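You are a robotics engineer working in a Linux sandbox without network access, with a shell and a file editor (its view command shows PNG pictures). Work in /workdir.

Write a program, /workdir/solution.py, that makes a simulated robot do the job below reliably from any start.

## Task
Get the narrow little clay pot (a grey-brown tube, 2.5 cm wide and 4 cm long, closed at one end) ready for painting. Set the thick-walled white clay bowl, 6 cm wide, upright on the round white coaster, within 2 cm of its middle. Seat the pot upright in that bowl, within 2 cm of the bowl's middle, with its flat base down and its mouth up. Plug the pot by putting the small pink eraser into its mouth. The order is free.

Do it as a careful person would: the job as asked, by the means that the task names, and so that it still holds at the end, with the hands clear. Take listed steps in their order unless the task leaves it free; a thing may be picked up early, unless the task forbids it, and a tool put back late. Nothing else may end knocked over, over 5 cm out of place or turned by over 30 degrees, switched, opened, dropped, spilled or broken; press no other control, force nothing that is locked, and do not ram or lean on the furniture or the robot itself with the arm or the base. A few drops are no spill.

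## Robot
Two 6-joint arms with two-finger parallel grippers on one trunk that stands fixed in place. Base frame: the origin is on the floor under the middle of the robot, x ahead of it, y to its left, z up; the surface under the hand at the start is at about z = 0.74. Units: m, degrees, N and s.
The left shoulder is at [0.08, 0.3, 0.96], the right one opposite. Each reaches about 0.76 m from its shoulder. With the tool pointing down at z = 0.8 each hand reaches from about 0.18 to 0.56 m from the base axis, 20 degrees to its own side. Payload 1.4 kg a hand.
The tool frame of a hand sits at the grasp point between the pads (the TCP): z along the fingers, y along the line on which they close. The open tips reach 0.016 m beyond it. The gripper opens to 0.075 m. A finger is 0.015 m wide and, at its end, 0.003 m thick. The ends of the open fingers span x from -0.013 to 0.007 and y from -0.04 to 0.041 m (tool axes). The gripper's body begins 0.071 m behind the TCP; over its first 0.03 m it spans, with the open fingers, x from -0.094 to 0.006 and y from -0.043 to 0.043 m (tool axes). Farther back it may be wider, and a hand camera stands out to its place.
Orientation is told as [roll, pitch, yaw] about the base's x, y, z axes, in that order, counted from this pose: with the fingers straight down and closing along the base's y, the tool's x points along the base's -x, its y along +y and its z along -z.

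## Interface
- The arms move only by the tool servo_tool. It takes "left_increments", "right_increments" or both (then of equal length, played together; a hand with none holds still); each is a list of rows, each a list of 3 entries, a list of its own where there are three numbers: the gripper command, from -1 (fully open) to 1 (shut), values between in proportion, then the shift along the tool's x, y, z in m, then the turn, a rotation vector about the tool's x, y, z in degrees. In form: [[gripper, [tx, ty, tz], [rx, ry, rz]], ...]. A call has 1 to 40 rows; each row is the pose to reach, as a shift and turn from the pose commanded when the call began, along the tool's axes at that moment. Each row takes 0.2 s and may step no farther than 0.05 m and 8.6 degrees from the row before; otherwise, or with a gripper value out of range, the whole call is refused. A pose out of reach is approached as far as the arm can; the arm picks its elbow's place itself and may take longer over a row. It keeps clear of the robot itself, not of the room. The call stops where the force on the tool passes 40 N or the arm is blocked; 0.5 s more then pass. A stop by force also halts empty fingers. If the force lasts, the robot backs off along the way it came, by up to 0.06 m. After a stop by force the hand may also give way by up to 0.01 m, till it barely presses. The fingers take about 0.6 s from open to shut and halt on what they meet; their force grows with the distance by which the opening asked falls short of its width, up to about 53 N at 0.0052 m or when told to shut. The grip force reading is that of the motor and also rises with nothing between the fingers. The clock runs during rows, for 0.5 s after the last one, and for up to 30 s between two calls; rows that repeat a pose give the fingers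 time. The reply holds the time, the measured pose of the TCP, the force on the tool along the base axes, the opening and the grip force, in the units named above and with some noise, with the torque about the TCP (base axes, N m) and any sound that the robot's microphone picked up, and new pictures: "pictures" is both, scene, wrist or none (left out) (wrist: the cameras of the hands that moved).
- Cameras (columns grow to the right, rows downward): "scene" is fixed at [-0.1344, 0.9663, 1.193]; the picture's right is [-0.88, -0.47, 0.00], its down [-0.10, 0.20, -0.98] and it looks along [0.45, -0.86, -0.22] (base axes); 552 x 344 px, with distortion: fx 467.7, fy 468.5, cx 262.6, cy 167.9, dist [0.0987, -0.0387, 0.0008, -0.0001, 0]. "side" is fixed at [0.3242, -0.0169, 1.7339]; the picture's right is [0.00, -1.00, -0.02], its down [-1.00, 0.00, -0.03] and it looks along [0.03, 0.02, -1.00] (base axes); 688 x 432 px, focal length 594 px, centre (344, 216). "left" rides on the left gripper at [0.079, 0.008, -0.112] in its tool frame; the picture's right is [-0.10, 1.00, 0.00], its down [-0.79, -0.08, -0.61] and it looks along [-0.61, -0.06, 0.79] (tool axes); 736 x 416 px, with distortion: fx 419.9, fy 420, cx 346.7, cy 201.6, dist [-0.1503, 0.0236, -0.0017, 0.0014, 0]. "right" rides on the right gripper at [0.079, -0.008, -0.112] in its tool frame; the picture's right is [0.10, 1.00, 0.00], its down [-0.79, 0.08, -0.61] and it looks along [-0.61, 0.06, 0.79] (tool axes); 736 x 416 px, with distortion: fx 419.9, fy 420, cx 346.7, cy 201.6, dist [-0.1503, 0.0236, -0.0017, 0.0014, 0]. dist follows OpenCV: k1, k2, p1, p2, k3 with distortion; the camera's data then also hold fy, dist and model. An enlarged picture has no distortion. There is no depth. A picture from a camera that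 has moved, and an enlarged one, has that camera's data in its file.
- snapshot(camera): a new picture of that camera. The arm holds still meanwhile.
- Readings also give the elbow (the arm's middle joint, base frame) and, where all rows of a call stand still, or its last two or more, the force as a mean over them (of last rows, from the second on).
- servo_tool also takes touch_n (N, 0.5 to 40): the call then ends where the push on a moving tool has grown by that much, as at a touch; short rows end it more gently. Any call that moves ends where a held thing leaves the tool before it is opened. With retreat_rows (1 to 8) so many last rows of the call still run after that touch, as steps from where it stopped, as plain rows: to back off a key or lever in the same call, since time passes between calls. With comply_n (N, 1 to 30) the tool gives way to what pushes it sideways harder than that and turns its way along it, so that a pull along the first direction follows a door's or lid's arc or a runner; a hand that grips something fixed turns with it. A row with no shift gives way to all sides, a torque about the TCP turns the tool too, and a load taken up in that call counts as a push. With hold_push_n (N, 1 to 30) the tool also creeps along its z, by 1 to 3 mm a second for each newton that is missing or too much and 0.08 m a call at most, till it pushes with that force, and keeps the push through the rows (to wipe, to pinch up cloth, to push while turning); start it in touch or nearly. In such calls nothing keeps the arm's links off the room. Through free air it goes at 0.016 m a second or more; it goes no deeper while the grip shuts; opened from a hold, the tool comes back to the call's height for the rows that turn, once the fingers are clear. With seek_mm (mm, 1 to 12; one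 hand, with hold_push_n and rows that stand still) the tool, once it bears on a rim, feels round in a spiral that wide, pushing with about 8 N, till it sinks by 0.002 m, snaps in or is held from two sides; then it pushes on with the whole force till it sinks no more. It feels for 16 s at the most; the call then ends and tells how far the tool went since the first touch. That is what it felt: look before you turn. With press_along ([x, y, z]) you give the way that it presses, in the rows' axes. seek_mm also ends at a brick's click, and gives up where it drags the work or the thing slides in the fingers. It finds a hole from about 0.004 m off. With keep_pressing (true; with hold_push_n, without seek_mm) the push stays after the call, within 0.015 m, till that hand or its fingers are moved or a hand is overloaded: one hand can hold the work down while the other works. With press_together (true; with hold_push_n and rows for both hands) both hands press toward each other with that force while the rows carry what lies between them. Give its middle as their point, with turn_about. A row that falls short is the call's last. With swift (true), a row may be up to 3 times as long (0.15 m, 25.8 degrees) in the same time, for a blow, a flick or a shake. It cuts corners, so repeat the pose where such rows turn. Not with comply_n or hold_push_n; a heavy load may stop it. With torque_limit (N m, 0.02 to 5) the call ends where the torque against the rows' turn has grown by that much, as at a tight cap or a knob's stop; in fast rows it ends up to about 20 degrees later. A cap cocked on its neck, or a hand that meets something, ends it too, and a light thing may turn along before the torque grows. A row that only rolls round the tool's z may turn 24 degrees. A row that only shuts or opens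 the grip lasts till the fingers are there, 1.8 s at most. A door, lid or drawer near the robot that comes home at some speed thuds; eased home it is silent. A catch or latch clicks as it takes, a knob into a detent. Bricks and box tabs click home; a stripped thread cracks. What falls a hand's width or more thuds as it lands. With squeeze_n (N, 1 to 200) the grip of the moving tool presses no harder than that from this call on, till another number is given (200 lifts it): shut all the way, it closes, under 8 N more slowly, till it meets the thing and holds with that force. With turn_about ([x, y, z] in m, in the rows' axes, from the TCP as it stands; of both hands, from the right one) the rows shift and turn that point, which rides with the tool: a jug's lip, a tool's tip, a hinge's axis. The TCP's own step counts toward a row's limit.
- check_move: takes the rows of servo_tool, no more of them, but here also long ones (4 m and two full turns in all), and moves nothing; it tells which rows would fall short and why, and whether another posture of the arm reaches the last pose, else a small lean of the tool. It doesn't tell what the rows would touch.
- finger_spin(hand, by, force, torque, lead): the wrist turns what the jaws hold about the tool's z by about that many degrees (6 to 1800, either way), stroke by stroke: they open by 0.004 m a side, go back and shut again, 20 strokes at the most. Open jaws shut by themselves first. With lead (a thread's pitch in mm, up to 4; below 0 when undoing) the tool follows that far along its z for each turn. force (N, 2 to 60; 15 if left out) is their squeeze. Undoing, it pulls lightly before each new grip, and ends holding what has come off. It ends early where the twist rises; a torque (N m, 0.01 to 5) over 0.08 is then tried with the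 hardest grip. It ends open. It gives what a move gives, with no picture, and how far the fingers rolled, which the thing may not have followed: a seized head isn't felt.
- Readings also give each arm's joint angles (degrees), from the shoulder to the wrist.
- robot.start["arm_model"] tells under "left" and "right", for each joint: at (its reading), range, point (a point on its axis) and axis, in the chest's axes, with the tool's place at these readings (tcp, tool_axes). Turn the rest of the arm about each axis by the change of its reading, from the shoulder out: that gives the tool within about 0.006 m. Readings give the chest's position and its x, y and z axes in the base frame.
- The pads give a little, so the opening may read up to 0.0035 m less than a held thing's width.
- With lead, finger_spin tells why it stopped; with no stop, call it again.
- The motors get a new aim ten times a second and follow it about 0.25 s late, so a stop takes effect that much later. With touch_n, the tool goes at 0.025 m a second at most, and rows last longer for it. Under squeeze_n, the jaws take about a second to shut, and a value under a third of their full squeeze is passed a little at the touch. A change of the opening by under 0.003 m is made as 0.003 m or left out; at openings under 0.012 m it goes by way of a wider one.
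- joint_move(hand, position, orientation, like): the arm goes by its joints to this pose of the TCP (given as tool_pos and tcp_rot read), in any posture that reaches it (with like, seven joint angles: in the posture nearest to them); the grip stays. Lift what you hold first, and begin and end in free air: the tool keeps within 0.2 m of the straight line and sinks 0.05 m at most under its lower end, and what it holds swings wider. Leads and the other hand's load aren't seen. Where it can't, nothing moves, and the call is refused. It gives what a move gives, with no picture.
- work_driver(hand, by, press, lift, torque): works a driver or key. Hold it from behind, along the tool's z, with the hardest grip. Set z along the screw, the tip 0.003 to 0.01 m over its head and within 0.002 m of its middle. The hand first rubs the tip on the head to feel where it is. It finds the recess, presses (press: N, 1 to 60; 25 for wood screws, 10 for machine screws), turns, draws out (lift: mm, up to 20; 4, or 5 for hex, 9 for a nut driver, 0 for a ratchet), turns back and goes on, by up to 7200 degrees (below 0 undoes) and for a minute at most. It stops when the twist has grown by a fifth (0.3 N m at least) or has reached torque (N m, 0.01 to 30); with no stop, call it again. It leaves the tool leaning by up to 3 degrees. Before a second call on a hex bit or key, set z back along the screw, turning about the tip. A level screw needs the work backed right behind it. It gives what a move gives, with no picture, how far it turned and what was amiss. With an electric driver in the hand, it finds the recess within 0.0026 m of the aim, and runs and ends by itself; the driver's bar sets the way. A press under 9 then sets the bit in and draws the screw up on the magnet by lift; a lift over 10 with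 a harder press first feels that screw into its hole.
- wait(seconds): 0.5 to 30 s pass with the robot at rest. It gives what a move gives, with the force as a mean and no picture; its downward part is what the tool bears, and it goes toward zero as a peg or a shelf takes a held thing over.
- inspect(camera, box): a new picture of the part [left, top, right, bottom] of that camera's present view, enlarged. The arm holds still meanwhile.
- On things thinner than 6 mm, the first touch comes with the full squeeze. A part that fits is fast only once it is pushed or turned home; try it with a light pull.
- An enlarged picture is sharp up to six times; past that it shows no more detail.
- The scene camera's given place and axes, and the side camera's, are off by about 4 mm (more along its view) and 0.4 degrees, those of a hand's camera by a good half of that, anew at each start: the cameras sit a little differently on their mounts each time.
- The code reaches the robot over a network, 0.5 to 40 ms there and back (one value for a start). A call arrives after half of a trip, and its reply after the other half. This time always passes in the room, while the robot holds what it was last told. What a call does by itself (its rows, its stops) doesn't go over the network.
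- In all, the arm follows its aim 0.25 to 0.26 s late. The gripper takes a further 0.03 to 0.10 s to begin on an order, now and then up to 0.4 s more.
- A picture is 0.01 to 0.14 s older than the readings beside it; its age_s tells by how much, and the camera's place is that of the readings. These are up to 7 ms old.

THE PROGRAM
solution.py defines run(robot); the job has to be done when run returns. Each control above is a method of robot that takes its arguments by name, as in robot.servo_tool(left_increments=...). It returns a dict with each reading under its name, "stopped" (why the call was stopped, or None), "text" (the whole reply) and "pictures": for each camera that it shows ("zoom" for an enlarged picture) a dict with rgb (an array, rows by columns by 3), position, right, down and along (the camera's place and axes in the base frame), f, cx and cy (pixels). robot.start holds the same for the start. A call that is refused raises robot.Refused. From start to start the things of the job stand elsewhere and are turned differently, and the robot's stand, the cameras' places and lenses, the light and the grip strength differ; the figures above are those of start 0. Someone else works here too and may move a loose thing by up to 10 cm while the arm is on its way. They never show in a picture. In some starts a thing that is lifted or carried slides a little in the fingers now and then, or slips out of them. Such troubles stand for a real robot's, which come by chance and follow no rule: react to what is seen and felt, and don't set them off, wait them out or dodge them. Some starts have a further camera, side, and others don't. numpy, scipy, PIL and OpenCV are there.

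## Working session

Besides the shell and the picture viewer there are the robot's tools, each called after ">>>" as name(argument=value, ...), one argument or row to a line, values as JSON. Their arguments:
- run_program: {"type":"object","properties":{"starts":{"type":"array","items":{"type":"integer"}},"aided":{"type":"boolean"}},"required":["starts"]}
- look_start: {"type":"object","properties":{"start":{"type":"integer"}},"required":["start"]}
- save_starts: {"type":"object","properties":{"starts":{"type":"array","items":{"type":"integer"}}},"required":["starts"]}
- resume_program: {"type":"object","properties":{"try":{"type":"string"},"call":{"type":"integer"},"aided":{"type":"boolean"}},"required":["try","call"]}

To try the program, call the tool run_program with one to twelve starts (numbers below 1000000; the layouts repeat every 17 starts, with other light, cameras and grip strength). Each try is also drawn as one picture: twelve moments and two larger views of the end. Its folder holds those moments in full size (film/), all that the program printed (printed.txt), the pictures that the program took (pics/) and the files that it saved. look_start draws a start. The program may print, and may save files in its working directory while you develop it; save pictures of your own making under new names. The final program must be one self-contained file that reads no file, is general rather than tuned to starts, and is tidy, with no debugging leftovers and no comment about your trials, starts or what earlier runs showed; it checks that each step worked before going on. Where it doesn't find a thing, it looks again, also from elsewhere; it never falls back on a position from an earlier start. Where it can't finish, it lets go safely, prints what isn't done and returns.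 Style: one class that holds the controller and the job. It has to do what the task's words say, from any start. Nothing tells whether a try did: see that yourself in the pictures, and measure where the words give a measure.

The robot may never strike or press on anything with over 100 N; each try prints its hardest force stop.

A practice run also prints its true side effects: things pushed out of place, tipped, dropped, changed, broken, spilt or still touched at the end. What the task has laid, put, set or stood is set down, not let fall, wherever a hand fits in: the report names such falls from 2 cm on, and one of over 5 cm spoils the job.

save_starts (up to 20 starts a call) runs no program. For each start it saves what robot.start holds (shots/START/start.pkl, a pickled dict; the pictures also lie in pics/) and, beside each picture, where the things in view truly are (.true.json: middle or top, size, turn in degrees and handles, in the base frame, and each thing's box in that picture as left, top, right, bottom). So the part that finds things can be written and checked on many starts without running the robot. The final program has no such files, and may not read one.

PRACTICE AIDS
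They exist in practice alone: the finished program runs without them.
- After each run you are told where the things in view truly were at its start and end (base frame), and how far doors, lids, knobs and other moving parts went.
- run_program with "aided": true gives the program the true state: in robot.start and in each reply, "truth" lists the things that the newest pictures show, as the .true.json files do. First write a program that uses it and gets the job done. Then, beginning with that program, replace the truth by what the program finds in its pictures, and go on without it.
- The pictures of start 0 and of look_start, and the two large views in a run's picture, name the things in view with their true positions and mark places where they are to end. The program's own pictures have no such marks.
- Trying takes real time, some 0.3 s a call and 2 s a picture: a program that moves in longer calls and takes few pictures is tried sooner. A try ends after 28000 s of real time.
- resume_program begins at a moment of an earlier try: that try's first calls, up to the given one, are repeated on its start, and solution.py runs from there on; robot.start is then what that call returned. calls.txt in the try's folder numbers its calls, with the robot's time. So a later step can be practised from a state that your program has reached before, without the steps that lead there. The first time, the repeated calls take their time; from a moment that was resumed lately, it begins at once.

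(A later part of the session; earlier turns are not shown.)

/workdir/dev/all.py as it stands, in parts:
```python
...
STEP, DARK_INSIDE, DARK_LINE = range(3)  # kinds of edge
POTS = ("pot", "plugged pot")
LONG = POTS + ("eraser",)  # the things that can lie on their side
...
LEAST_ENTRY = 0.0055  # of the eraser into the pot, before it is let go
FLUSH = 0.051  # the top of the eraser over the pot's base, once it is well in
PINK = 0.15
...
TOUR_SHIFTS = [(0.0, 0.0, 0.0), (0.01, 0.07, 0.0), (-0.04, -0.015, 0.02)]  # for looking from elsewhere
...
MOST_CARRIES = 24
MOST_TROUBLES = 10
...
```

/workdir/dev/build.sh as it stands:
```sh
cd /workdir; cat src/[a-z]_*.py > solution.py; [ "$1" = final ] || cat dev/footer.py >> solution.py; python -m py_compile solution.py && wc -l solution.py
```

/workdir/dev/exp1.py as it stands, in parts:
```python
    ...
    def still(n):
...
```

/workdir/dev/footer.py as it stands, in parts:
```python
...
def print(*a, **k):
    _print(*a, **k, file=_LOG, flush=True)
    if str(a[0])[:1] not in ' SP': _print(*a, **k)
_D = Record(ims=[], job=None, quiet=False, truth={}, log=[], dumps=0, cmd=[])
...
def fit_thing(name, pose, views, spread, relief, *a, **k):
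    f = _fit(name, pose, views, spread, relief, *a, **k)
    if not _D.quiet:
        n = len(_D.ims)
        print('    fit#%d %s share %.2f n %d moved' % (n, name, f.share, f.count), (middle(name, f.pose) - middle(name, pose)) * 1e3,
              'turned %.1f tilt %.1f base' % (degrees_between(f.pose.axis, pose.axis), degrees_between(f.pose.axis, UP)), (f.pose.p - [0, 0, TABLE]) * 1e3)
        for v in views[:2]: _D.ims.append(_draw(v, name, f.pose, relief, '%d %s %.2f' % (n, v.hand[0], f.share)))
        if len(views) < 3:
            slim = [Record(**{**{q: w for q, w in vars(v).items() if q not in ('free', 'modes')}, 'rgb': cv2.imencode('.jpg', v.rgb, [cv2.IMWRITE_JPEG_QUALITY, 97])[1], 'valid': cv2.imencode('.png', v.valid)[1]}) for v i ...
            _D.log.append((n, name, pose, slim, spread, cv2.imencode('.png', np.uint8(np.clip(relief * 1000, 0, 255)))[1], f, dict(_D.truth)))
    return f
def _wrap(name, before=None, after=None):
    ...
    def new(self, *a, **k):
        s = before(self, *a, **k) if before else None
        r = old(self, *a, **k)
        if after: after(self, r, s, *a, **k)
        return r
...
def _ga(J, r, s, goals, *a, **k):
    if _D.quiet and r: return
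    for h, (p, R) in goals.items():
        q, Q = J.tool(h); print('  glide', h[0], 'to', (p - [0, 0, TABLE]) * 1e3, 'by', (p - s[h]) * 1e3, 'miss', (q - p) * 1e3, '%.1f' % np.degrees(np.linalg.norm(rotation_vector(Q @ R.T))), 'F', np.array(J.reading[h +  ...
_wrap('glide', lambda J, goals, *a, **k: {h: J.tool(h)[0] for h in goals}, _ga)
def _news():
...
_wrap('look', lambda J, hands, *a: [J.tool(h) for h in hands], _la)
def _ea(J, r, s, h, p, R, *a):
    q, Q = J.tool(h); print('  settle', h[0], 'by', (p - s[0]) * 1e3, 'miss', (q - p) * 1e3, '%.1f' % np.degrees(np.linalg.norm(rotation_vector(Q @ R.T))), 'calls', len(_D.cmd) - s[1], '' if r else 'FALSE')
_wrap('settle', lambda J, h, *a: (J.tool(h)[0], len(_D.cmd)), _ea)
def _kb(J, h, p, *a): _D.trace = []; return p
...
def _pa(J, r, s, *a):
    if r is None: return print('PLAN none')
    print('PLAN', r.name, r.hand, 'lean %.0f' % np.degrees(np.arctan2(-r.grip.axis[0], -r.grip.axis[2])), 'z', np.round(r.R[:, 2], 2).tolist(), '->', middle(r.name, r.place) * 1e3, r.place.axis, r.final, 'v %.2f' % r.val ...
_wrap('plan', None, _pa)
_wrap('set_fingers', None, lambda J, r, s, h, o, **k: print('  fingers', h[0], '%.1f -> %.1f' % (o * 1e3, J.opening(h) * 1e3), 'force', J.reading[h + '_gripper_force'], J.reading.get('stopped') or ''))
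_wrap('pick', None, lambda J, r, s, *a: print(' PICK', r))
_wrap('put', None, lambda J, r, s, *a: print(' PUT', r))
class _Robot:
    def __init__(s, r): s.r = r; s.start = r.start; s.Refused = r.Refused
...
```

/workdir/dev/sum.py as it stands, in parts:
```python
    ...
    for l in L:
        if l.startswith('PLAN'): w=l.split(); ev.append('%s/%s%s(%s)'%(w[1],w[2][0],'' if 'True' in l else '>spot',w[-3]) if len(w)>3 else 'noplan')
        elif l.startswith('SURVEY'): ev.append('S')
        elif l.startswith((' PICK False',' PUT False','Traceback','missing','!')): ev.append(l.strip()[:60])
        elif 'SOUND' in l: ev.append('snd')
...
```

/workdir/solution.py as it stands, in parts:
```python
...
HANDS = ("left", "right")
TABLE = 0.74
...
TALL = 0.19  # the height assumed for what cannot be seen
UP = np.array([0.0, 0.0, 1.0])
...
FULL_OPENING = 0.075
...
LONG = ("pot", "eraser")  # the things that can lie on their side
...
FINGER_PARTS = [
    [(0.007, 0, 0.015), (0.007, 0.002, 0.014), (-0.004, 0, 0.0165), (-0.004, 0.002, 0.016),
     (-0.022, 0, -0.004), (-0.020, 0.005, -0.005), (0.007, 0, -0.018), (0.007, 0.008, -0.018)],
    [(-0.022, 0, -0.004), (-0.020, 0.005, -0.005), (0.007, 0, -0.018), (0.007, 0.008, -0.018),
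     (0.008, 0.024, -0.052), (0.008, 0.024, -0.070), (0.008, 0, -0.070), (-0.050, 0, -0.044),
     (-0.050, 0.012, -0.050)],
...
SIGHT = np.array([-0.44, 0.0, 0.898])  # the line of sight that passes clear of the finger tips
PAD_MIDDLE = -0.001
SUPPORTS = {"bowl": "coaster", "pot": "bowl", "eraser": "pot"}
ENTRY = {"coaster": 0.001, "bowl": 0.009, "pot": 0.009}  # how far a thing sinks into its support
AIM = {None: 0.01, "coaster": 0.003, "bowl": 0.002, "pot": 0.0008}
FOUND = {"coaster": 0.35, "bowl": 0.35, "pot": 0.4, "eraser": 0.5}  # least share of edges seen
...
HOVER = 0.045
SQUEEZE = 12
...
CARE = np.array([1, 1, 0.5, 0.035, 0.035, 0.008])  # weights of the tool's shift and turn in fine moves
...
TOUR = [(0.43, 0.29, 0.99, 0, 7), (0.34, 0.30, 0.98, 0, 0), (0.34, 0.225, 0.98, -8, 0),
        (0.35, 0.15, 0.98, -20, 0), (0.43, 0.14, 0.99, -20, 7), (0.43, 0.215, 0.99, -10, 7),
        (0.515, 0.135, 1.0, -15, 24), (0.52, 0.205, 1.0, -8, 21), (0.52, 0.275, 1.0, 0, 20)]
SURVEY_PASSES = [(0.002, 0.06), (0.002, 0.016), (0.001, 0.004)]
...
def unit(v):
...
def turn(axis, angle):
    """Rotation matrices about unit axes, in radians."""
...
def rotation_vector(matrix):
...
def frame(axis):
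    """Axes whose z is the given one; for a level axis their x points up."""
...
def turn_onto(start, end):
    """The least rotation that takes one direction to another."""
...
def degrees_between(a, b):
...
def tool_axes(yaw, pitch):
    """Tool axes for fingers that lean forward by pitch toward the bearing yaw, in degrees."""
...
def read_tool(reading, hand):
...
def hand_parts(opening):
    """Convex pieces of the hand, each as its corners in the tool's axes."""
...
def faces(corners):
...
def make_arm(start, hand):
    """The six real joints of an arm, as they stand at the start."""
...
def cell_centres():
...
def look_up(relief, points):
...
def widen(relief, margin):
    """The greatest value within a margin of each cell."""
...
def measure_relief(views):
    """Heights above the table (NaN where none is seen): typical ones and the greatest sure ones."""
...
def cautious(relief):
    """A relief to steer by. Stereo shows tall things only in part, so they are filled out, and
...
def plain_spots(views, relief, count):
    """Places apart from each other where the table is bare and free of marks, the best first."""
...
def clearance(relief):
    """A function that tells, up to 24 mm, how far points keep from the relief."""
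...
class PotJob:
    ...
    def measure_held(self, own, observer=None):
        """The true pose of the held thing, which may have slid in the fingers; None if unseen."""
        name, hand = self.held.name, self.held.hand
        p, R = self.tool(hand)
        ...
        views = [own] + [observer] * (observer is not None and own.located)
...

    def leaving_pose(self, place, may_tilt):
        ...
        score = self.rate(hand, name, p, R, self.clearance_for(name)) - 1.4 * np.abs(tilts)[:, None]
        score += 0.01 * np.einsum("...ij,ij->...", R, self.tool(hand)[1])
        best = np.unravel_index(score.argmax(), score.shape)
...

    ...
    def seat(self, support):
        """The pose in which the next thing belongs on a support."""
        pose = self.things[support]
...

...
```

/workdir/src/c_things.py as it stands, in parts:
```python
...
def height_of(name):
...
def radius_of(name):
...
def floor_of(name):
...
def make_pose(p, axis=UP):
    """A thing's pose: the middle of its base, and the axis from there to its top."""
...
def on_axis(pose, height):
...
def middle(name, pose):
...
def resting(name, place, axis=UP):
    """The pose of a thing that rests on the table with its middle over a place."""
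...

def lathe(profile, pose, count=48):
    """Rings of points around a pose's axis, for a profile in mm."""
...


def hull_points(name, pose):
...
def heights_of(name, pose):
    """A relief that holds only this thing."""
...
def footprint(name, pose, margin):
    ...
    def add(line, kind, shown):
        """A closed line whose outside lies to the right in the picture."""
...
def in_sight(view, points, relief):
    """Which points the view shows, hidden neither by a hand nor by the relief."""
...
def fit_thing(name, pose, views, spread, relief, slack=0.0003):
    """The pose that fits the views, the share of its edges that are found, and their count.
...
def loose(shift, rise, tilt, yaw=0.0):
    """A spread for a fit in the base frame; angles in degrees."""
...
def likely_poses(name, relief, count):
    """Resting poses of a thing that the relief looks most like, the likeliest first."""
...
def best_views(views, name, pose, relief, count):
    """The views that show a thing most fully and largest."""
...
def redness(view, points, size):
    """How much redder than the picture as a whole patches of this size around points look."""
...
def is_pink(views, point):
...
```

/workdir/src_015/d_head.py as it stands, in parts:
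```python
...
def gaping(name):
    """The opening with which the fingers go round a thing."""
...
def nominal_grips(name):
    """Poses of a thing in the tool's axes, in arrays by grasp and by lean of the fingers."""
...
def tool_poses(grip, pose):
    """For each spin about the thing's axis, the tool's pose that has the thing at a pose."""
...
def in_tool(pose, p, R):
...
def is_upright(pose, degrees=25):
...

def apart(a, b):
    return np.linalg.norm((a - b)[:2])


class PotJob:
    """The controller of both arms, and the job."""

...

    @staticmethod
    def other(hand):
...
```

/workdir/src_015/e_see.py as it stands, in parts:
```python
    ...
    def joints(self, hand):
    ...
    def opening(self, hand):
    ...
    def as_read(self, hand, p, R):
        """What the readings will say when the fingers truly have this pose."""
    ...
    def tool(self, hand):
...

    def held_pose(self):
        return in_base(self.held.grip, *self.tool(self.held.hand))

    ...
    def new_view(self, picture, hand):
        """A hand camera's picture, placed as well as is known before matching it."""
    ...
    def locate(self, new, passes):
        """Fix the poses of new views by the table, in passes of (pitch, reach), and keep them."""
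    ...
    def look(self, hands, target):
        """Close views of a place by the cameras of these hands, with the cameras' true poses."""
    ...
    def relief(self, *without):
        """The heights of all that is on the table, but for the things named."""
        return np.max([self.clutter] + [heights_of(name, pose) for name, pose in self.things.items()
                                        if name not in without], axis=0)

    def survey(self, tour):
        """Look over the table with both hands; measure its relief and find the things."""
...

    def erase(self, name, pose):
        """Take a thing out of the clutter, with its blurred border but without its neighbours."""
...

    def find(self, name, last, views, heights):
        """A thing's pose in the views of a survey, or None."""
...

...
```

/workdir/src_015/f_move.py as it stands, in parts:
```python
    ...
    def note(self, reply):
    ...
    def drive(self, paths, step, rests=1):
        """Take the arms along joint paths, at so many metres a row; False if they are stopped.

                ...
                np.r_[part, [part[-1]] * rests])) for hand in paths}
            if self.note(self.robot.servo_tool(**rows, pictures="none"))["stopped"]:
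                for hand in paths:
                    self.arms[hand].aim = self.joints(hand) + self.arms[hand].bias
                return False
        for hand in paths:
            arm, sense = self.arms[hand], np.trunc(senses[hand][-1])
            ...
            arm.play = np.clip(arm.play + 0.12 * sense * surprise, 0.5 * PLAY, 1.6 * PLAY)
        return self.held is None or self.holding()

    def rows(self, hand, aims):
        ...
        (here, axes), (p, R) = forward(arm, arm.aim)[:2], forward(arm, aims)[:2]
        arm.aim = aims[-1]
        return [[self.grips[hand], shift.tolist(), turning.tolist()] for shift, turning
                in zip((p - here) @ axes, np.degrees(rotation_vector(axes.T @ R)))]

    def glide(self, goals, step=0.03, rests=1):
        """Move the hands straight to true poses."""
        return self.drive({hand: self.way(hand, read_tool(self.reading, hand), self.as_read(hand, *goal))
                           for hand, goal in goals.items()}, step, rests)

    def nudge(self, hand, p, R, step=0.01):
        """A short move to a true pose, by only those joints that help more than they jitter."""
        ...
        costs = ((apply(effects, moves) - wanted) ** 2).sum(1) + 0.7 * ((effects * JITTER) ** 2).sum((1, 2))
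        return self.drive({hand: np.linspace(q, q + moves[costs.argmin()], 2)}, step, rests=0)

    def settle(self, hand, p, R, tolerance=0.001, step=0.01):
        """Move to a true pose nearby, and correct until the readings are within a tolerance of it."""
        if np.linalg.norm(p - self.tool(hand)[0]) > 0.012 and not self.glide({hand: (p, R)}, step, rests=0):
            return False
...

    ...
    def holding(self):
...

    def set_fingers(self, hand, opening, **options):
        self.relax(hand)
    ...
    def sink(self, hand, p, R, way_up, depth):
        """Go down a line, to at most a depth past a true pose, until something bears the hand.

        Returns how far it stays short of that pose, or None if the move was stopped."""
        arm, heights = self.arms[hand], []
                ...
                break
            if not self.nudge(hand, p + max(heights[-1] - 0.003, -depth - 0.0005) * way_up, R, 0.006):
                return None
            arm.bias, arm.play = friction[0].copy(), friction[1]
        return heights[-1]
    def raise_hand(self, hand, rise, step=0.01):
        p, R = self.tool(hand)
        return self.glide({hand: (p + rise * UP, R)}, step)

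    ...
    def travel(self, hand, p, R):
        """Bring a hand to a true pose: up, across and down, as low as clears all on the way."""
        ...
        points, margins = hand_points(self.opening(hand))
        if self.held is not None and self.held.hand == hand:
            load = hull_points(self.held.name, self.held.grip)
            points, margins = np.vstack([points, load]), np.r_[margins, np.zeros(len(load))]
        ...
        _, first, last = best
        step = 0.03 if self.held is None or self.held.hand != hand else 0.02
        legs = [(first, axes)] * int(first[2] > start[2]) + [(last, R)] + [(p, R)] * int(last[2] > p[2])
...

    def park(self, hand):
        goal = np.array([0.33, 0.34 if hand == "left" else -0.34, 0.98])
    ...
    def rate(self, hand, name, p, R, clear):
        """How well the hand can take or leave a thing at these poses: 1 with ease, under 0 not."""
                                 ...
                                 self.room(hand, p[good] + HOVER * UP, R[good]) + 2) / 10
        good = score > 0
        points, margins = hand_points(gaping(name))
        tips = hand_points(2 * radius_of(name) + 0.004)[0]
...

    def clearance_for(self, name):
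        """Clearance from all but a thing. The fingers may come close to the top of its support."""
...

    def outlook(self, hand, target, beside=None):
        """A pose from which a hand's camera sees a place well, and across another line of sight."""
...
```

```bash
cd /workdir; python - <<'E'
def sub(f,a,b):
    s=open(f).read(); assert s.count(a)==1,(f,a,s.count(a)); open(f,'w').write(s.replace(a,b))
def between(f,a,b,new):
    s=open(f).read(); i=s.index(a); j=s.index(b,i) if b else len(s); open(f,'w').write(s[:i]+new+s[j:])

f='src/c_things.py'
sub(f,'''def lathe(''','''def tilted(pose, degrees, count):
    """Poses that lean by so many degrees from a pose, each to another side."""
    sides = turn(pose.axis, np.linspace(0, 2 * np.pi, count, endpoint=False)) @ frame(pose.axis)[:, 0]
    return [make_pose(pose.p, axis) for axis in turn(sides, np.radians(degrees)) @ pose.axis]


def lathe(''')

f='src/d_head.py'
between(f,'class PotJob:','    @staticmethod','''def require(condition, trouble):
    if not condition:
        raise RuntimeError(trouble)


class PotJob:
    """The controller of both arms, and the job. A step that goes wrong raises RuntimeError."""

    def __init__(self, robot):
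        self.robot = robot
        self.reading = robot.start
        self.arms = {hand: make_arm(robot.start, hand) for hand in HANDS}
        self.views, self.errors = [], {}
        self.seat_fits = {hand: [] for hand in HANDS}
        self.seats = {hand: np.zeros(3) for hand in HANDS}  # fingers, from where the camera expects them
        self.grips = {hand: -1.0 for hand in HANDS}
        self.clutter = np.full(cell_centres().shape[:2], TALL)  # relief without the job's things
        self.spots, self.shunned = [], []  # places on the table for setting things down, and failed ones
        self.things = {}  # name: pose, for the things that stand or lie somewhere
        self.last_seen = {}
        self.held = None
        self.pot = "pot"  # or "plugged pot"
        self.pressed = False  # whether the eraser was pushed into the pot
        self.level_offset = np.zeros(3)  # from the bowl's middle to where its floor is level
        self.allowed_tilt = 4.0  # of the pot in the bowl; it grows with each try

''')

f='src/e_see.py'
between(f,'    def survey(','    def erase(','''    def tour(self, shift):
        """Views of the whole table, by both hands."""
        views = []
        for k, (*place, yaw, pitch) in enumerate(TOUR):
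            goals = {hand: (np.add(place, shift) * [1, side, 1], tool_axes(side * yaw, pitch))
                     for hand, side in zip(HANDS, (1, -1))}
            for hand in HANDS:
                if k == 0:
                    self.travel(hand, *goals[hand])
                if not self.holds(hand):
                    self.grips[hand] = 1.0 if 0 < k < len(TOUR) - 1 else -1.0
            self.glide(goals, rests=4)
            for hand in HANDS:
                picture = self.note(self.robot.snapshot(camera=hand))["pictures"][hand]
                views.append(self.new_view(picture, hand))
        self.locate(views, SURVEY_PASSES)
        return views

    def survey(self):
        """Measure the relief of the table and find the things, from elsewhere if one is missing."""
        self.last_seen.update(self.things)
        for shift in TOUR_SHIFTS:
            views = self.tour(shift)
            typical, greatest = measure_relief(views)
            self.clutter, self.spots = cautious(greatest), plain_spots(views, typical, 20)
            self.things = {}
            for name in ("bowl", "coaster", self.pot, "eraser"):
                if name in self.missing() and self.find(name, views, np.nan_to_num(typical)) and name in POTS:
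                    self.check_plug(views)
            for name, pose in self.things.items():
                self.erase(name, pose)
            if not self.missing():
                return
        raise RuntimeError("could not find the " + " and the ".join(self.missing()))

    def missing(self):
        wanted = ["bowl", "coaster", self.pot] + ["eraser"] * (self.pot == "pot")
        return [name for name in wanted if name not in self.things and not (self.held and self.held.name == name)]

''')
between(f,'    def find(',None,'''    def guesses(self, name, heights):
        """Poses in which a thing may be, each with a spread and with how unlikely it is."""
        flat, perched = loose(0.003, 0.001, 1.5, 10), loose(0.004, 0.002, 8, 10)
        guesses = [(self.last_seen[name], flat, 0.1)] if name in self.last_seen else []
        under = np.zeros(heights.shape)
        if name in LONG and "coaster" in self.things:
            under = heights_of("coaster", self.things["coaster"])
        for pose, cost in likely_poses(name, heights - under, 6):
            poses = [(pose, cost)]
            if name == "pot" or not is_upright(pose):
                poses.append((resting(name, middle(name, pose), -pose.axis), cost + 0.15 * is_upright(pose)))
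            rise = look_up(under, middle(name, pose))
            guesses += [(make_pose(pose.p + rise * UP, pose.axis), flat, cost) for pose, cost in poses]
        if name == "bowl" and self.last_seen:
            stack = np.where(heights > 0.032, 0.012, heights - floor_of("coaster"))
            guesses += [(make_pose(pose.p + floor_of("coaster") * UP), flat, cost)
                        for pose, cost in likely_poses(name, stack, 3)]
        if name == "coaster" and "bowl" in self.things:
            guesses += [(resting(name, self.things["bowl"].p + step), flat, 0.2)
                        for step in 0.008 * np.array([[0, 0, 0], [1, 0, 0], [-1, 0, 0], [0, 1, 0], [0, -1, 0]])]
        support = "bowl" if name in POTS else SUPPORTS.get(name)
        if name in LONG and support in self.things:
            seat = self.seat(support)
            if look_up(widen(heights, 0.01), seat.p) > seat.p[2] - TABLE + 0.018:
                guesses += [(seat, perched, 0.2)] + [(pose, perched, 0.25) for pose in tilted(seat, 22, 6)]
                guesses += [(make_pose(pose.p + 0.01 * UP - 0.4 * height_of(name) * pose.axis * [1, 1, 0],
                                       pose.axis), perched, 0.3)
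                            for degrees in (50, 75) for pose in tilted(seat, degrees, 8)]
        return guesses

    def find(self, name, views, heights):
        """Look for a thing in the views of a survey; False if it is not seen."""
        best, best_value = None, 0.0
        for pose, spread, cost in self.guesses(name, heights):
            relief = np.where(footprint(name, pose, 0.008), np.minimum(self.relief_of_things(), heights), heights)
            seeing = best_views(views, name, pose, relief, 6)
            fit = fit_thing(name, pose, seeing, spread, relief, 0.0006)
            if name in self.last_seen:
                cost += min(3 * max(apart(fit.pose.p, self.last_seen[name].p) - 0.13, 0), 0.2)
            if fit.share > FOUND[name] and fit.share - cost > best_value:
                if name != "eraser" or is_pink(seeing, middle(name, fit.pose)):
                    best, best_value = fit.pose, fit.share - cost
        if best is not None:
            self.things[name] = best
        return best is not None

    def levelled(self, name):
        """A thing's pose with the height and the tilt that its footing gives it, if it has one."""
        pose = self.things[name]
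        axis = pose.axis * ([0, 0, 1] if abs(pose.axis[2]) > 0.7 else [1, 1, 0])
        level = resting(name, middle(name, pose), unit(axis))
        for rise in (0.0, floor_of("coaster")):
            if np.linalg.norm(level.p + rise * UP - pose.p) < 0.0032 and degrees_between(level.axis, pose.axis) < 7:
                return make_pose(level.p + rise * UP, level.axis)
        return pose

    def refit(self, name, views, spread, guesses=()):
        """Measure a thing that stands or lies somewhere anew; False if it is not where it was."""
        if self.held is not None:
            held = faces(hull_points(self.held.name, self.held_pose()))
            views = [Record(**{**vars(view), "parts": view.parts + [held]}) for view in views]
        relief = self.relief(name)
        fit = max((fit_thing(name, pose, views, spread, relief) for pose in guesses or [self.levelled(name)]),
                  key=lambda fit: fit.share)
        if fit.share < FOUND[name] or fit.count < 15:
            return False
        self.things[name] = fit.pose
        return True

    def check_plug(self, views):
        """Note whether the eraser is well in the pot. If it stands high there, it stays a thing of its own."""
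        pot = self.things.pop(self.pot)
        self.things.pop("eraser", None)
        free = self.held is None and (self.pot == "plugged pot" or "eraser" in self.last_seen)
        top = plug_top(pot, views, np.where(footprint("pot", pot, 0.008), 0, self.relief())) if free else None
        self.pot = "plugged pot" if top is not None and top < FLUSH + 0.006 * self.pressed else "pot"
        self.things[self.pot] = self.last_seen[self.pot] = pot
        if top is not None and self.pot == "pot":
            self.things["eraser"] = make_pose(on_axis(pot, top - height_of("eraser")), pot.axis)
            if not self.refit("eraser", views, loose(0.001, 0.002, 4)):
                del self.things["eraser"]
''')
sub(f,'''        return np.max([self.clutter] + [heights_of(name, pose) for name, pose in self.things.items()
                                        if name not in without], axis=0)
''','''        return np.maximum(self.clutter, self.relief_of_things(*without))

    def relief_of_things(self, *without):
        return np.max([0 * self.clutter] + [heights_of(name, pose) for name, pose in self.things.items()
                                            if name not in without], axis=0)
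''')
sub(f,'''    def held_pose(self):''','''    def holds(self, hand):
        return self.held is not None and self.held.hand == hand

    def held_pose(self):''') if False else None
sub('src/d_head.py' if 'def held_pose' in open('src/d_head.py').read() else f,'''    def held_pose(self):''','''    def holds(self, hand):
        return self.held is not None and self.held.hand == hand

    def held_pose(self):''')

f='src/f_move.py'
sub(f,'''at so many metres a row; False if they are stopped.''','''at so many metres a row.''')
sub(f,'''            if self.note(self.robot.servo_tool(**rows, pictures="none"))["stopped"]:
                for hand in paths:
                    self.arms[hand].aim = self.joints(hand) + self.arms[hand].bias
                return False
''','''            stopped = self.note(self.robot.servo_tool(**rows, pictures="none"))["stopped"]
            if stopped:
                for hand in paths:
                    self.arms[hand].aim = self.joints(hand) + self.arms[hand].bias
            self.check_hold()
            require(not stopped, f"a move was {stopped}")
''')
sub(f,'''        return self.held is None or self.holding()
''','')
sub(f,'''        arm.aim = aims[-1]
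''','''        arm.aim = aims[-1]
''')
sub(f,'''        return self.drive({hand: self.way(hand, read_tool(self.reading, hand), self.as_read(hand, *goal))
                           for hand, goal in goals.items()}, step, rests)''','''        self.drive({hand: self.way(hand, read_tool(self.reading, hand), self.as_read(hand, *goal))
                    for hand, goal in goals.items()}, step, rests)''')
sub(f,'''        return self.drive({hand: np.linspace''','''        self.drive({hand: np.linspace''')
between(f,'''        if np.linalg.norm(p - self.tool(hand)[0]) > 0.012 and not''','    def set_fingers','''        if np.linalg.norm(p - self.tool(hand)[0]) > 0.012:
            self.glide({hand: (p, R)}, step, rests=0)
        for _ in range(8):
            here, axes = self.tool(hand)
            if np.linalg.norm(CARE * np.r_[p - here, rotation_vector(R @ axes.T)]) < tolerance:
                break
            self.nudge(hand, p, R, step)

    def relax(self, hand):
        """Put the aims in the middle of the joints' play, where the arm holds still."""
        self.drive({hand: np.array([self.joints(hand)] * 2)}, 0.02, rests=0)

    def check_hold(self):
        if self.held is not None and self.opening(self.held.hand) < self.held.width - 0.006:
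            name, self.held = self.held.name, None
            raise RuntimeError(f"the {name} slipped from the fingers")

''')
sub(f,'''        Returns how far it stays short of that pose, or None if the move was stopped."""''','''        Returns how far it stays short of that pose."""''')
sub(f,'''            if not self.nudge(hand, p + max(heights[-1] - 0.003, -depth - 0.0005) * way_up, R, 0.006):
                return None
''','''            self.nudge(hand, p + max(heights[-1] - 0.003, -depth - 0.0005) * way_up, R, 0.006)
''')
sub(f,'''        return self.glide({hand: (p + rise * UP, R)}, step)''','''        self.glide({hand: (p + rise * UP, R)}, step)''')
sub(f,'''        if self.held is not None and self.held.hand == hand:
            load''','''        if self.holds(hand):
            load''')
between(f,'''        step = 0.03 if self.held is None or''','    def park','''        for leg in [(first, axes)] * int(first[2] > start[2]) + [(last, R)] + [(p, R)] * int(last[2] > p[2]):
            self.glide({hand: leg}, 0.02 if self.holds(hand) else 0.03)

''')
sub(f,'''        good = score > 0
''','''        good = score > 0.2
        score[~good] = -1
''')
between(f,'    def clearance_for(','    def outlook(','''    def clearance_for(self, name, coming=0):
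        """Clearance from all but a thing. The fingers may come close to the rim that it goes into."""
        relief = self.relief(name)
        if name == "eraser":
            relief = np.maximum(self.relief(name, "pot"), heights_of("pot", self.things["pot"]) - 0.006)
        if name == "bowl":
            relief = self.relief(name, "coaster")
        return clearance(np.maximum(relief, coming))

    def stops(self, name, start):
        """Poses on the table in which a thing may be left for a while, each with a cost."""
        axes = [UP] + [turn(UP, a)[:, 0] for a in np.radians(np.arange(0, 360, 30))
                       if name in LONG and not is_upright(start)]
        others = [pose.p for other, pose in self.things.items() if other != name] + self.shunned
        return [(resting(name, spot, axis), 0.1 + 0.05 * cost + 0.2 * apart(spot, start.p[:2])
                 + 0.2 * apart(spot, self.things["coaster"].p[:2]))
                for spot, cost in self.spots if min(apart(spot, place[:2]) for place in others) > 0.085
                for axis in axes]

    def plan(self, name, goal, direct=True, coming=0):
        """The first carry of the best way to bring a thing to its goal, by way of the table if need be.

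        The relief that is coming will be in the way by the time of the last carry."""
        grips, start = nominal_grips(name), self.things[name]
        now, later = self.clearance_for(name), self.clearance_for(name, coming)

        def ratings(pose, clear):
            return np.array([self.rate(hand, name, *tool_poses(grips, pose), clear).max(-1) for hand in HANDS])

        taking, ending = ratings(start, now), ratings(goal, later)
        ending[:, 1:] = -1
        value = np.minimum(ratings(start, later), ending) - 9 * (not direct or not is_upright(start, 45))
        options = [(value.max(), value, goal)]
        stops = self.stops(name, start)
        if value.max() < 0.7 and stops:
            stops, costs = zip(*stops)
            upright = np.array([is_upright(stop) for stop in stops])[:, None, None, None]
            again = np.array([ratings(stop, later) for stop in stops])
            askew = [np.roll(again, steps, -1) - 0.12 * abs(steps) for steps in range(-2, 3)]
            leaving = np.where(upright & (name in LONG), np.max(askew, axis=0), again)
            onward = np.where(upright, np.minimum(again, ending), -9)
            for carries in range(1, 4):
                arriving = np.minimum(leaving, onward.max((1, 2, 3), keepdims=True))
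                arriving -= np.reshape(costs, upright.shape)
                options += [(value.max() - 0.15 * carries, value, stop)
                            for value, stop in zip(np.minimum(taking, arriving), stops)]
                onward = np.minimum(again, arriving.max(0))
        _, value, place = max(options, key=lambda option: option[0])
        require(value.max() > -0.35, f"no way was found to take the {name}")
        hand, *which = np.unravel_index((value + 0.02 * taking).argmax(), value.shape)
        grip = make_pose(grips.p[tuple(which)], grips.axis[tuple(which)])
        p, R = tool_poses(grip, start)
        return Record(name=name, hand=HANDS[hand], grip=grip, value=value.max(),
                      R=R[self.rate(HANDS[hand], name, p, R, now).argmax()],
                      stop=None if place is goal else place)

''')
E
cat > src/g_job.py <<'E'

    # ------------------------------------------------------------ carrying

    def pick(self, plan):
        """Take a thing as planned, and lift it."""
        name, hand = plan.name, plan.hand

        def grasp_pose():
            pose = self.things[name]
            axes = turn_onto(plan.R @ plan.grip.axis, pose.axis) @ plan.R
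            return pose.p - axes @ plan.grip.p, axes

        self.park(self.other(hand))
        self.set_fingers(hand, gaping(name))
        p, R = grasp_pose()
        self.travel(hand, p + HOVER * UP, R)
        for rise in (HOVER, 0.018, 0):
            for _ in range(3):
                self.settle(hand, p + rise * UP, R, 0.0012 + 0.1 * rise)
                view, = self.look([hand], middle(name, self.things[name]))
                spread = loose(0.002, 0.0005 if view.located else 0.0015, 0.7, 4)
                require(self.refit(name, [view], spread), f"the {name} was not where it had been")
                p, R = grasp_pose()
                miss = np.abs(p + rise * UP - self.tool(hand)[0]).max()
                if miss < 0.002 + 0.1 * rise:
                    break
            require(miss < 0.005 + 0.1 * rise, f"the fingers did not get to the {name}")
        self.set_fingers(hand, 0, squeeze_n=SQUEEZE)
        require(abs(self.opening(hand) - 2 * radius_of(name) + 0.002) < 0.006, f"the {name} was missed")
        self.last_seen[name] = self.things.pop(name)
        grip = in_tool(self.last_seen[name], *self.tool(hand))
        centre, axis = middle(name, grip) * [1, 0, 1], unit(grip.axis * [1, 0, 1])
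        self.held = Record(name=name, hand=hand, width=self.opening(hand), plan=plan, tries=0,
                           grip=make_pose(centre - axis * height_of(name) / 2, axis))
        self.raise_hand(hand, 0.02)

    def measure_held(self, own, observer=None):
        """The true pose of the held thing, which may have slid in the fingers; None if unseen."""
        name, hand = self.held.name, self.held.hand
        p, R = self.tool(hand)
        views = [own] + [observer] * (observer is not None and own.located)
        sliding = block_diag(R, R) @ np.diag([0.002, 0.0007, 0.002, 0.02, 0.09 if name in LONG else 0.03, 0.02])
        relief, expected = self.relief(), self.held_pose()
        fit = fit_thing(name, expected, views, sliding, relief)
        if fit.share < FOUND[name] + 0.15:
            pads = p + R @ [PAD_MIDDLE, 0, 0.009]
            for swing in turn(R[:, 1], np.radians([0, -18, 18])):
                for drop in (0.0, 0.005):
                    guess = make_pose(pads + swing @ (expected.p - pads) - drop * UP, swing @ expected.axis)
                    other = fit_thing(name, guess, views, sliding, relief)
                    fit = other if other.share > fit.share + 0.05 else fit
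        if fit.share < FOUND[name]:
            return None
        self.held.grip = in_tool(fit.pose, p, R)
        if observer is not None and not own.located:
            seen = fit_thing(name, fit.pose, [observer], loose(0.003, 0.003, 1.5), relief)
            if seen.share > FOUND[name] and seen.count > 15:
                return seen.pose
        return fit.pose

    def free_length(self):
        """How much of the held thing, from its base, is clear of the fingers."""
        corners = np.vstack(hand_parts(self.opening(self.held.hand))[:6])
        return ((corners[corners[:, 2] > 0] - self.held.grip.p) @ self.held.grip.axis).min()

    def leaving(self, place, support, clear):
        """The best pose of the tool for having the held thing at a place, with its score."""
        name, hand, grip = self.held.name, self.held.hand, self.held.grip
        may_tilt = support is None and name in LONG and is_upright(place)
        tilts = np.radians([0, -5, 5, -10, 10, -14, 14] if may_tilt else [0])
        grips = Record(p=grip.p + 0 * tilts[:, None], axis=turn([0, 1, 0], tilts) @ grip.axis)
        p, R = tool_poses(grips, place)
        score = self.rate(hand, name, p, R, clear) - 1.4 * np.abs(tilts)[:, None]
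        score += 0.01 * np.einsum("...ij,ij->...", R, self.tool(hand)[1])
        best = np.unravel_index(score.argmax(), score.shape)
        return Record(place=place, support=support, p=p[best], R=R[best], score=score[best])

    def destination(self):
        """Where the held thing goes: as planned if that still works, else to the handiest free place."""
        name, plan = self.held.name, self.held.plan
        clear = self.clearance_for(name)
        if plan.stop is None and self.held.tries < 3:
            way = self.leaving(self.seat(SUPPORTS[name]), SUPPORTS[name], clear)
            if way.score > min(plan.value, 0.4) - 0.3 and (name != "eraser" or self.free_length() > LEAST_ENTRY + 0.0015):
                return way
        if plan.stop is not None and self.held.tries == 0:
            way = self.leaving(plan.stop, None, clear)
            if way.score > min(plan.value, 0.4) - 0.3:
                return way
        ways = [(self.leaving(stop, None, clear), cost + 0.3 * (not is_upright(stop)))
                for stop, cost in self.stops(name, self.held_pose())]
        require(ways, f"no free place was found for the {name}")
        way, _ = max(ways, key=lambda option: option[0].score - option[1])
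        require(way.score > -0.35, f"no place in reach was found for the {name}")
        return way

    def line_up(self, place, support, target):
        """Bring the held thing, as both cameras see it, just over its place.

        Returns the pose of the tool, and of the thing, for when it is down."""
        name, hand = self.held.name, self.held.hand
        near, gap = ENTRY[support] + 0.004, ENTRY[support] + 0.022
        for _ in range(9):
            own, observer = self.look([hand, self.other(hand)], target)
            pose = self.measure_held(own, observer)
            require(pose is not None or support is None, f"the {name} could not be made out in the fingers")
            pose = pose or self.held_pose()
            if support is None:
                low = pose.p[2] - hull_points(name, pose)[:, 2].min()
                down, way_up = make_pose(np.r_[place.p[:2], TABLE + low], pose.axis), UP
            else:
                require(self.refit(support, [own] * own.located + [observer], loose(0.002, 0.0007, 0.5)),
                        f"the {support} was not where it had been")
                down = self.seat(support)
                way_up = down.axis
            turning, (p, R) = turn_onto(pose.axis, down.axis), self.tool(hand)
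            p, R = down.p + turning @ (p - pose.p), turning @ R
            height = (pose.p - down.p) @ way_up
            aside = apart(pose.p, down.p + height * way_up)
            if aside < AIM[support] and height < near + 0.003:
                return p, R, down
            if aside < 0.006 or support is None:
                gap = near
            self.settle(hand, p + gap * way_up, R, min(0.7 * AIM[support], 0.002), 0.006)
        raise RuntimeError(f"the {name} could not be lined up with its place")

    def put(self):
        """Set the held thing down, on its support or on the table, and see how it rests."""
        name, hand = self.held.name, self.held.hand
        self.measure_held(*self.look([hand], middle(name, self.held_pose())))
        way = self.destination()
        self.held.tries += 1
        self.travel(hand, way.p + (ENTRY[way.support] + 0.022) * UP, way.R)
        target = way.place.p + (ENTRY[way.support] + 0.007) * UP
        outlook = self.outlook(self.other(hand), target, way.R @ SIGHT)
        if outlook is not None:
            self.travel(self.other(hand), *outlook)
        p, R, down = self.line_up(way.place, way.support, target)
        depth, allowed = 0.004, 0.004
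        if way.support == "pot":
            depth, allowed = self.free_length() - ENTRY["pot"] - 0.0015, ENTRY["pot"] - LEAST_ENTRY
        if self.sink(hand, p, R, down.axis if way.support else UP, depth) > allowed:
            self.shunned += [down.p] * (way.support is None)
            raise RuntimeError(f"something was in the way of the {name}")
        self.things[name] = make_pose(down.p, UP if way.support is None and is_upright(down) else down.axis)
        self.let_go()
        self.verify(name, way.support)

    def let_go(self):
        name, hand = self.held.name, self.held.hand
        self.held = None
        self.set_fingers(hand, gaping(name))
        self.raise_hand(hand, HOVER)

    def verify(self, name, support):
        """See that a thing rests where it was left, and what is under it too."""
        name = "pot" if support == "pot" else name
        pose = self.things[name]
        views = self.look(HANDS, middle(name, pose))
        guesses = [pose] + tilted(pose, 11, 6) if support == "bowl" else []
        require(self.refit(name, views, loose(0.002, 0.002, 4, 5), guesses), f"the {name} did not stay in place")
        for under in {"coaster": ["coaster"], "bowl": ["bowl", "coaster"]}.get(support, []):
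            require(self.refit(under, views, loose(0.002, 0.001, 0.5)), f"the {under} did not stay in place")
        if support == "pot" or name == "plugged pot":
            self.check_plug(views)
            require(not self.missing(), "the eraser did not stay in the pot")
        if support == "bowl":
            pot = self.things[self.pot]
            offset = (on_axis(pot, 0.018) - self.things["bowl"].p) * [1, 1, 0]
            self.level_offset = unit(offset) * min(np.linalg.norm(offset), 0.005)
            self.allowed_tilt = min(self.allowed_tilt + 2.5, 13)

    def press_plug(self):
        """Push the eraser deeper into the pot with the tips of the shut fingers."""
        plan = self.plan("eraser", self.things["eraser"])
        pot, hand, R = self.things["pot"], plan.hand, plan.R
        tips = np.array(FINGER_PARTS[0]) * [1, 0, 1] @ R.T
        p = on_axis(pot, FLUSH - 0.004) - tips[(tips @ pot.axis).argmin()]
        self.park(self.other(hand))
        self.travel(hand, p + HOVER * pot.axis, R)
        require(self.refit("pot", self.look([hand], on_axis(pot, 0.03)), loose(0.002, 0.0005, 0.5)),
                "the pot was not where it had been")
        p += self.things["pot"].p - pot.p
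        self.set_fingers(hand, 0)
        self.settle(hand, p + 0.016 * pot.axis, R)
        self.sink(hand, p, R, pot.axis, 0)
        self.pressed = True
        self.raise_hand(hand, HOVER)
        self.set_fingers(hand, FULL_OPENING)
        self.verify("eraser", "pot")

    # ------------------------------------------------------------ the job

    def seat(self, support):
        """The pose in which the next thing belongs on a support."""
        pose = self.things[support]
        if support == "pot":
            return make_pose(on_axis(pose, height_of("pot") - ENTRY["pot"]), pose.axis)
        return make_pose(on_axis(pose, floor_of(support)) + self.level_offset * (support == "bowl"))

    def is_seated(self, name, support):
        if name not in self.things or support not in self.things:
            return False
        pose, seat = self.things[name], self.seat(support)
        if name == "eraser":
            return apart(pose.p, seat.p) < 0.003 and pose.p[2] < seat.p[2] + 0.006 and is_upright(pose, 15)
        return (apart(pose.p, self.things[support].p) < 0.012 and abs(pose.p[2] - seat.p[2]) < 0.005
                and is_upright(pose, max(self.allowed_tilt, 6.5)))

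    def undone(self):
        steps = {"the pot is not plugged with the eraser": self.pot == "plugged pot",
                 "the bowl is not on the coaster": self.is_seated("bowl", "coaster"),
                 "the pot is not upright in the bowl": self.is_seated(self.pot, "bowl")}
        return [step for step, done in steps.items() if not done]

    def next_carry(self):
        """The pot is stood on the table and plugged there, where it is steady; then comes the stack."""
        pot, bowl = self.things[self.pot], self.seat("coaster")
        bowl_set = self.is_seated("bowl", "coaster")
        if self.pot == "plugged pot" and bowl_set:
            return self.plan(self.pot, self.seat("bowl"))
        standing = abs(pot.p[2] - TABLE) < 0.004 and is_upright(pot, 8)
        bowl = self.things["bowl"] if bowl_set else bowl
        if self.pot == "pot" or not standing:
            plan = self.plan(self.pot, make_pose(on_axis(bowl, floor_of("bowl"))), standing, heights_of("bowl", bowl))
            if plan.stop is not None:
                return plan
        name = "eraser" if self.pot == "pot" else "bowl"
        return self.plan(name, self.seat(SUPPORTS[name]))

    def withdraw(self):
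        """After a trouble, open the hands that hold nothing and lift both clear."""
        for hand in HANDS:
            if self.tool(hand)[0][2] < TABLE + 0.12:
                if not self.holds(hand) and self.grips[hand] == 1:
                    self.set_fingers(hand, min(self.opening(hand) + 0.015, FULL_OPENING))
                self.raise_hand(hand, 0.03 if self.holds(hand) else HOVER)

    def set_down(self):
        """Lower what is held onto the table, where it is or else where it was taken, and let go."""
        name, hand = self.held.name, self.held.hand
        places = [self.held_pose().p] + [spot for spot, _ in self.spots]
        occupied = widen(self.relief(), radius_of(name) + 0.025) > 0.008
        place = min(places, key=lambda place: look_up(occupied, place) + apart(place[:2], places[0][:2]))
        p, R = self.tool(hand)
        p = p + np.r_[place[:2] - places[0][:2], TABLE - hull_points(name, self.held_pose())[:, 2].min()]
        self.travel(hand, p + 0.025 * UP, R)
        self.sink(hand, p, R, UP, 0.004)
        self.let_go()

    def work(self):
        """Find the things and do what is left of the job."""
        self.withdraw()
        self.survey()
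        for _ in range(MOST_CARRIES):
            if self.held is not None:
                self.put()
            elif not self.undone():
                return
            elif self.is_seated("eraser", "pot") and not self.pressed:
                self.press_plug()
            else:
                self.pick(self.next_carry())

    def attempt(self, step, *arguments):
        try:
            step(*arguments)
        except (RuntimeError, self.robot.Refused) as trouble:
            print("Trouble:", trouble)
            return False
        return True

    def run(self):
        for _ in range(MOST_TROUBLES):
            if self.attempt(self.work):
                break
        if self.held is not None and not self.attempt(self.set_down) and self.held is not None:
            self.attempt(self.let_go)
        for hand in HANDS:
            self.attempt(self.park, hand)
        print("Not done: " + "; ".join(self.undone()) if self.undone() else "Done.")


def run(robot):
    PotJob(robot).run()
E
python - <<'E'
f='/workdir/dev/footer.py'
s=open(f).read()
s=s.replace('''        r = old(self, *a, **k)
        if after''','''        try: r = old(self, *a, **k)
        except RuntimeError:
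            if name == 'survey': after(self, None, s)
            if name == 'glide': after(self, False, s, *a)
            raise
        if after''')
s=s.replace("if _D.quiet and r: return","if _D.quiet and r is None: return").replace("'' if r else 'FALSE')\n_wrap('glide'","'' if r is None else 'FALSE')\n_wrap('glide'")
s=s.replace("len(_D.cmd) - s[1], '' if r else 'FALSE')","len(_D.cmd) - s[1])")
s=s.replace("def _ea(J, r, s, h, p, R, *a):\n","def _ea(J, r, s, h, p, R, *a):\n    if len(_D.cmd) == s[1]: return\n")
s=s.replace("""    if r is None: return print('PLAN none')
""","")
s=s.replace("middle(r.name, r.place) * 1e3, r.place.axis, r.final,","'seat' if r.stop is None else (middle(r.name, r.stop) * 1e3, r.stop.axis),")
s=s.replace("_wrap('plan', None, _pa)","_wrap('next_carry', None, _pa)")
s=s.replace("""_wrap('pick', None, lambda J, r, s, *a: print(' PICK', r))
_wrap('put', None, lambda J, r, s, *a: print(' PUT', r))
""","""_wrap('pick', None, lambda J, r, s, *a: print(' PICKED'))
_wrap('put', None, lambda J, r, s, *a: print(' PUT', 'offset', J.level_offset * 1e3))
_wrap('press_plug', lambda J: print('PRESS'))
_wrap('destination', None, lambda J, r, s: print('  dest', r.support, r.place.p * 1e3, 'score %.2f' % r.score, 'z', np.round(r.R[:, 2], 2).tolist(), 'free %.1f' % (J.free_length() * 1e3)))
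def _fb(J, *a): _D.cands = []
def _fa(J, r, s, name, *a):
    C = sorted(zip(_D.cands, _D.costs), key=lambda c: c[1] - c[0].share)
    print('   find', name, r, *['| %.2f-%.2f n%d %s t%.0f' % (f.share, c, f.count, np.int32(middle(name, f.pose) * 1e3), degrees_between(f.pose.axis, UP)) for k, (f, c) in enumerate(C) if all(np.linalg.norm(f.pose.p - g.pose.p) > .005 for g, _ in C[:k])][:3])
_D.cands = []
_wrap('find', _fb, _fa)
_wrap('guesses', None, lambda J, r, s, *a: setattr(_D, 'costs', [g[2] for g in r]))
_pt = plug_top
def plug_top(*a):
    r = _pt(*a); print('   plug top', r and round(r * 1e3, 1)); return r
""")
s=s.replace("    if not _D.quiet:\n        n = len","    if _D.quiet: _D.cands.append(f)\n    else:\n        n = len")
s=s.replace("if str(a[0])[:1] not in ' SP': _print(*a, **k)","if str(a[0])[:1] not in ' SP': _print(*a, **k)")
open(f,'w').write(s)
f='/workdir/dev/sum.py'
s=open(f).read()
s=s.replace("""w=l.split(); ev.append('%s/%s%s(%s)'%(w[1],w[2][0],'' if 'True' in l else '>spot',w[-3]) if len(w)>3 else 'noplan')""","""w=l.replace('plugged pot','ppot').split(); ev.append('%s/%s%s(%s)'%(w[1],w[2][0],'' if 'seat' in l else '>spot',w[-3]))""")
s=s.replace("(' PICK False',' PUT False','Traceback','missing','!')): ev.append(l.strip()[:60])","('Trouble','Traceback','PRESS','Not done','Done','!')): ev.append('['+l.strip().replace('Trouble: ','')[:60]+']')")
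open(f,'w').write(s)
E
sh dev/build.sh; python -m pyflakes solution.py 2>/dev/null | head
```

```text
1936 solution.py
```

```bash
cd /workdir; cat > dev/ed.py <<'E'
def sub(f,a,b):
    f='/workdir/src/'+f if '/' not in f else f
    s=open(f).read(); assert s.count(a)==1,(f,a,s.count(a)); open(f,'w').write(s.replace(a,b))
def between(f,a,b,new):
    f='/workdir/src/'+f if '/' not in f else f
    s=open(f).read(); assert s.count(a)==1,(f,a,s.count(a)); i=s.index(a); j=s.index(b,i) if b else len(s); open(f,'w').write(s[:i]+new+s[j:])
E
python - <<'E'
import sys; sys.path.insert(0,'dev')
from ed import *
between('c_things.py','def plug_top(',None,'''def mouth_views(pot, views, relief):
    """The views that look into a pot's mouth."""
    points = on_axis(pot, np.arange(0.040, 0.045, 0.001)[:, None])
    return [view for view in views
            if unit(view.p - points[0]) @ pot.axis > 0.1 and in_sight(view, points, relief).all()]


def plug_top(pot, views, relief):
    """How far from a pot's base the pink in its mouth ends; None if the mouth is not pink."""
    points = on_axis(pot, np.arange(0.040, 0.075, 0.001)[:, None])
    mouths, tops = [], []
    for view in views:
        red, steepness = redness(view, points, 0.002), unit(view.p - points[0]) @ pot.axis
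        mouths.append(red[:2].mean())
        pink = np.cumprod(red > 0.5 * mouths[-1]).sum()
        if mouths[-1] > PINK and steepness < 0.92 and in_sight(view, points[:pink + 2], relief).all():
            tops.append(0.0395 + pink / 1000 - 0.006 * np.tan(np.arcsin(steepness)))
    return np.percentile(tops, 25) if tops and np.median(mouths) > PINK else None
''')
between('e_see.py','    def check_plug(',None,'''    def check_plug(self, views):
        """Note whether the eraser is well in the pot. If it stands high there, it stays a thing of its own."""
        self.things.pop("eraser", None)
        pot = self.things[self.pot]
        relief = np.where(footprint("pot", pot, 0.008), 0, self.relief())
        facing = mouth_views(pot, views, relief)
        if not facing or "eraser" not in self.last_seen or self.held and self.held.name == "eraser":
            return
        top = plug_top(pot, facing, relief)
        del self.things[self.pot]
        self.pot = "plugged pot" if top is not None and top < FLUSH + 0.006 * self.pressed else "pot"
        self.things[self.pot] = self.last_seen[self.pot] = pot
        if top is not None and self.pot == "pot":
            self.things["eraser"] = make_pose(on_axis(pot, top - height_of("eraser")), pot.axis)
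            if not self.refit("eraser", views, loose(0.001, 0.002, 4)):
                del self.things["eraser"]
''')
sub('g_job.py','''        if plan.stop is None and self.held.tries < 3:
            way = self.leaving(self.seat(SUPPORTS[name]), SUPPORTS[name], clear)
            if way.score > min(plan.value, 0.4) - 0.3 and (name != "eraser" or self.free_length() > LEAST_ENTRY + 0.0015):
                return way
        if plan.stop is not None and self.held.tries == 0:
            way = self.leaving(plan.stop, None, clear)
            if way.score > min(plan.value, 0.4) - 0.3:
                return way
''','''        way = None
        if plan.stop is None and self.held.tries < 3 and self.is_ready_for(name):
            way = self.leaving(self.seat(SUPPORTS[name]), SUPPORTS[name], clear)
        elif plan.stop is not None and self.held.tries == 0:
            way = self.leaving(plan.stop, None, clear)
        if way is not None and way.score > min(plan.value, 0.4) - 0.3:
            return way
''')
sub('g_job.py','''    def destination(self):''','''    def is_ready_for(self, name):
        """Whether the held thing can go onto its support now."""
        if name == "eraser":
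            return is_standing(self.things["pot"]) and self.free_length() > LEAST_ENTRY + 0.0015
        return name == "bowl" or self.is_seated("bowl", "coaster")

    def destination(self):''')
sub('g_job.py','''        standing = abs(pot.p[2] - TABLE) < 0.004 and is_upright(pot, 8)
''','''        standing = is_standing(pot)
''')
sub('g_job.py','''        if way.support == "pot":
            depth,''','''        if way.support == "pot":
            self.pressed = False
            depth,''')
sub('d_head.py','''def apart(a, b):''','''def is_standing(pose):
    return abs(pose.p[2] - TABLE) < 0.004 and is_upright(pose, 8)


def apart(a, b):''')
E
sh dev/build.sh
```

```text
1955 solution.py
```

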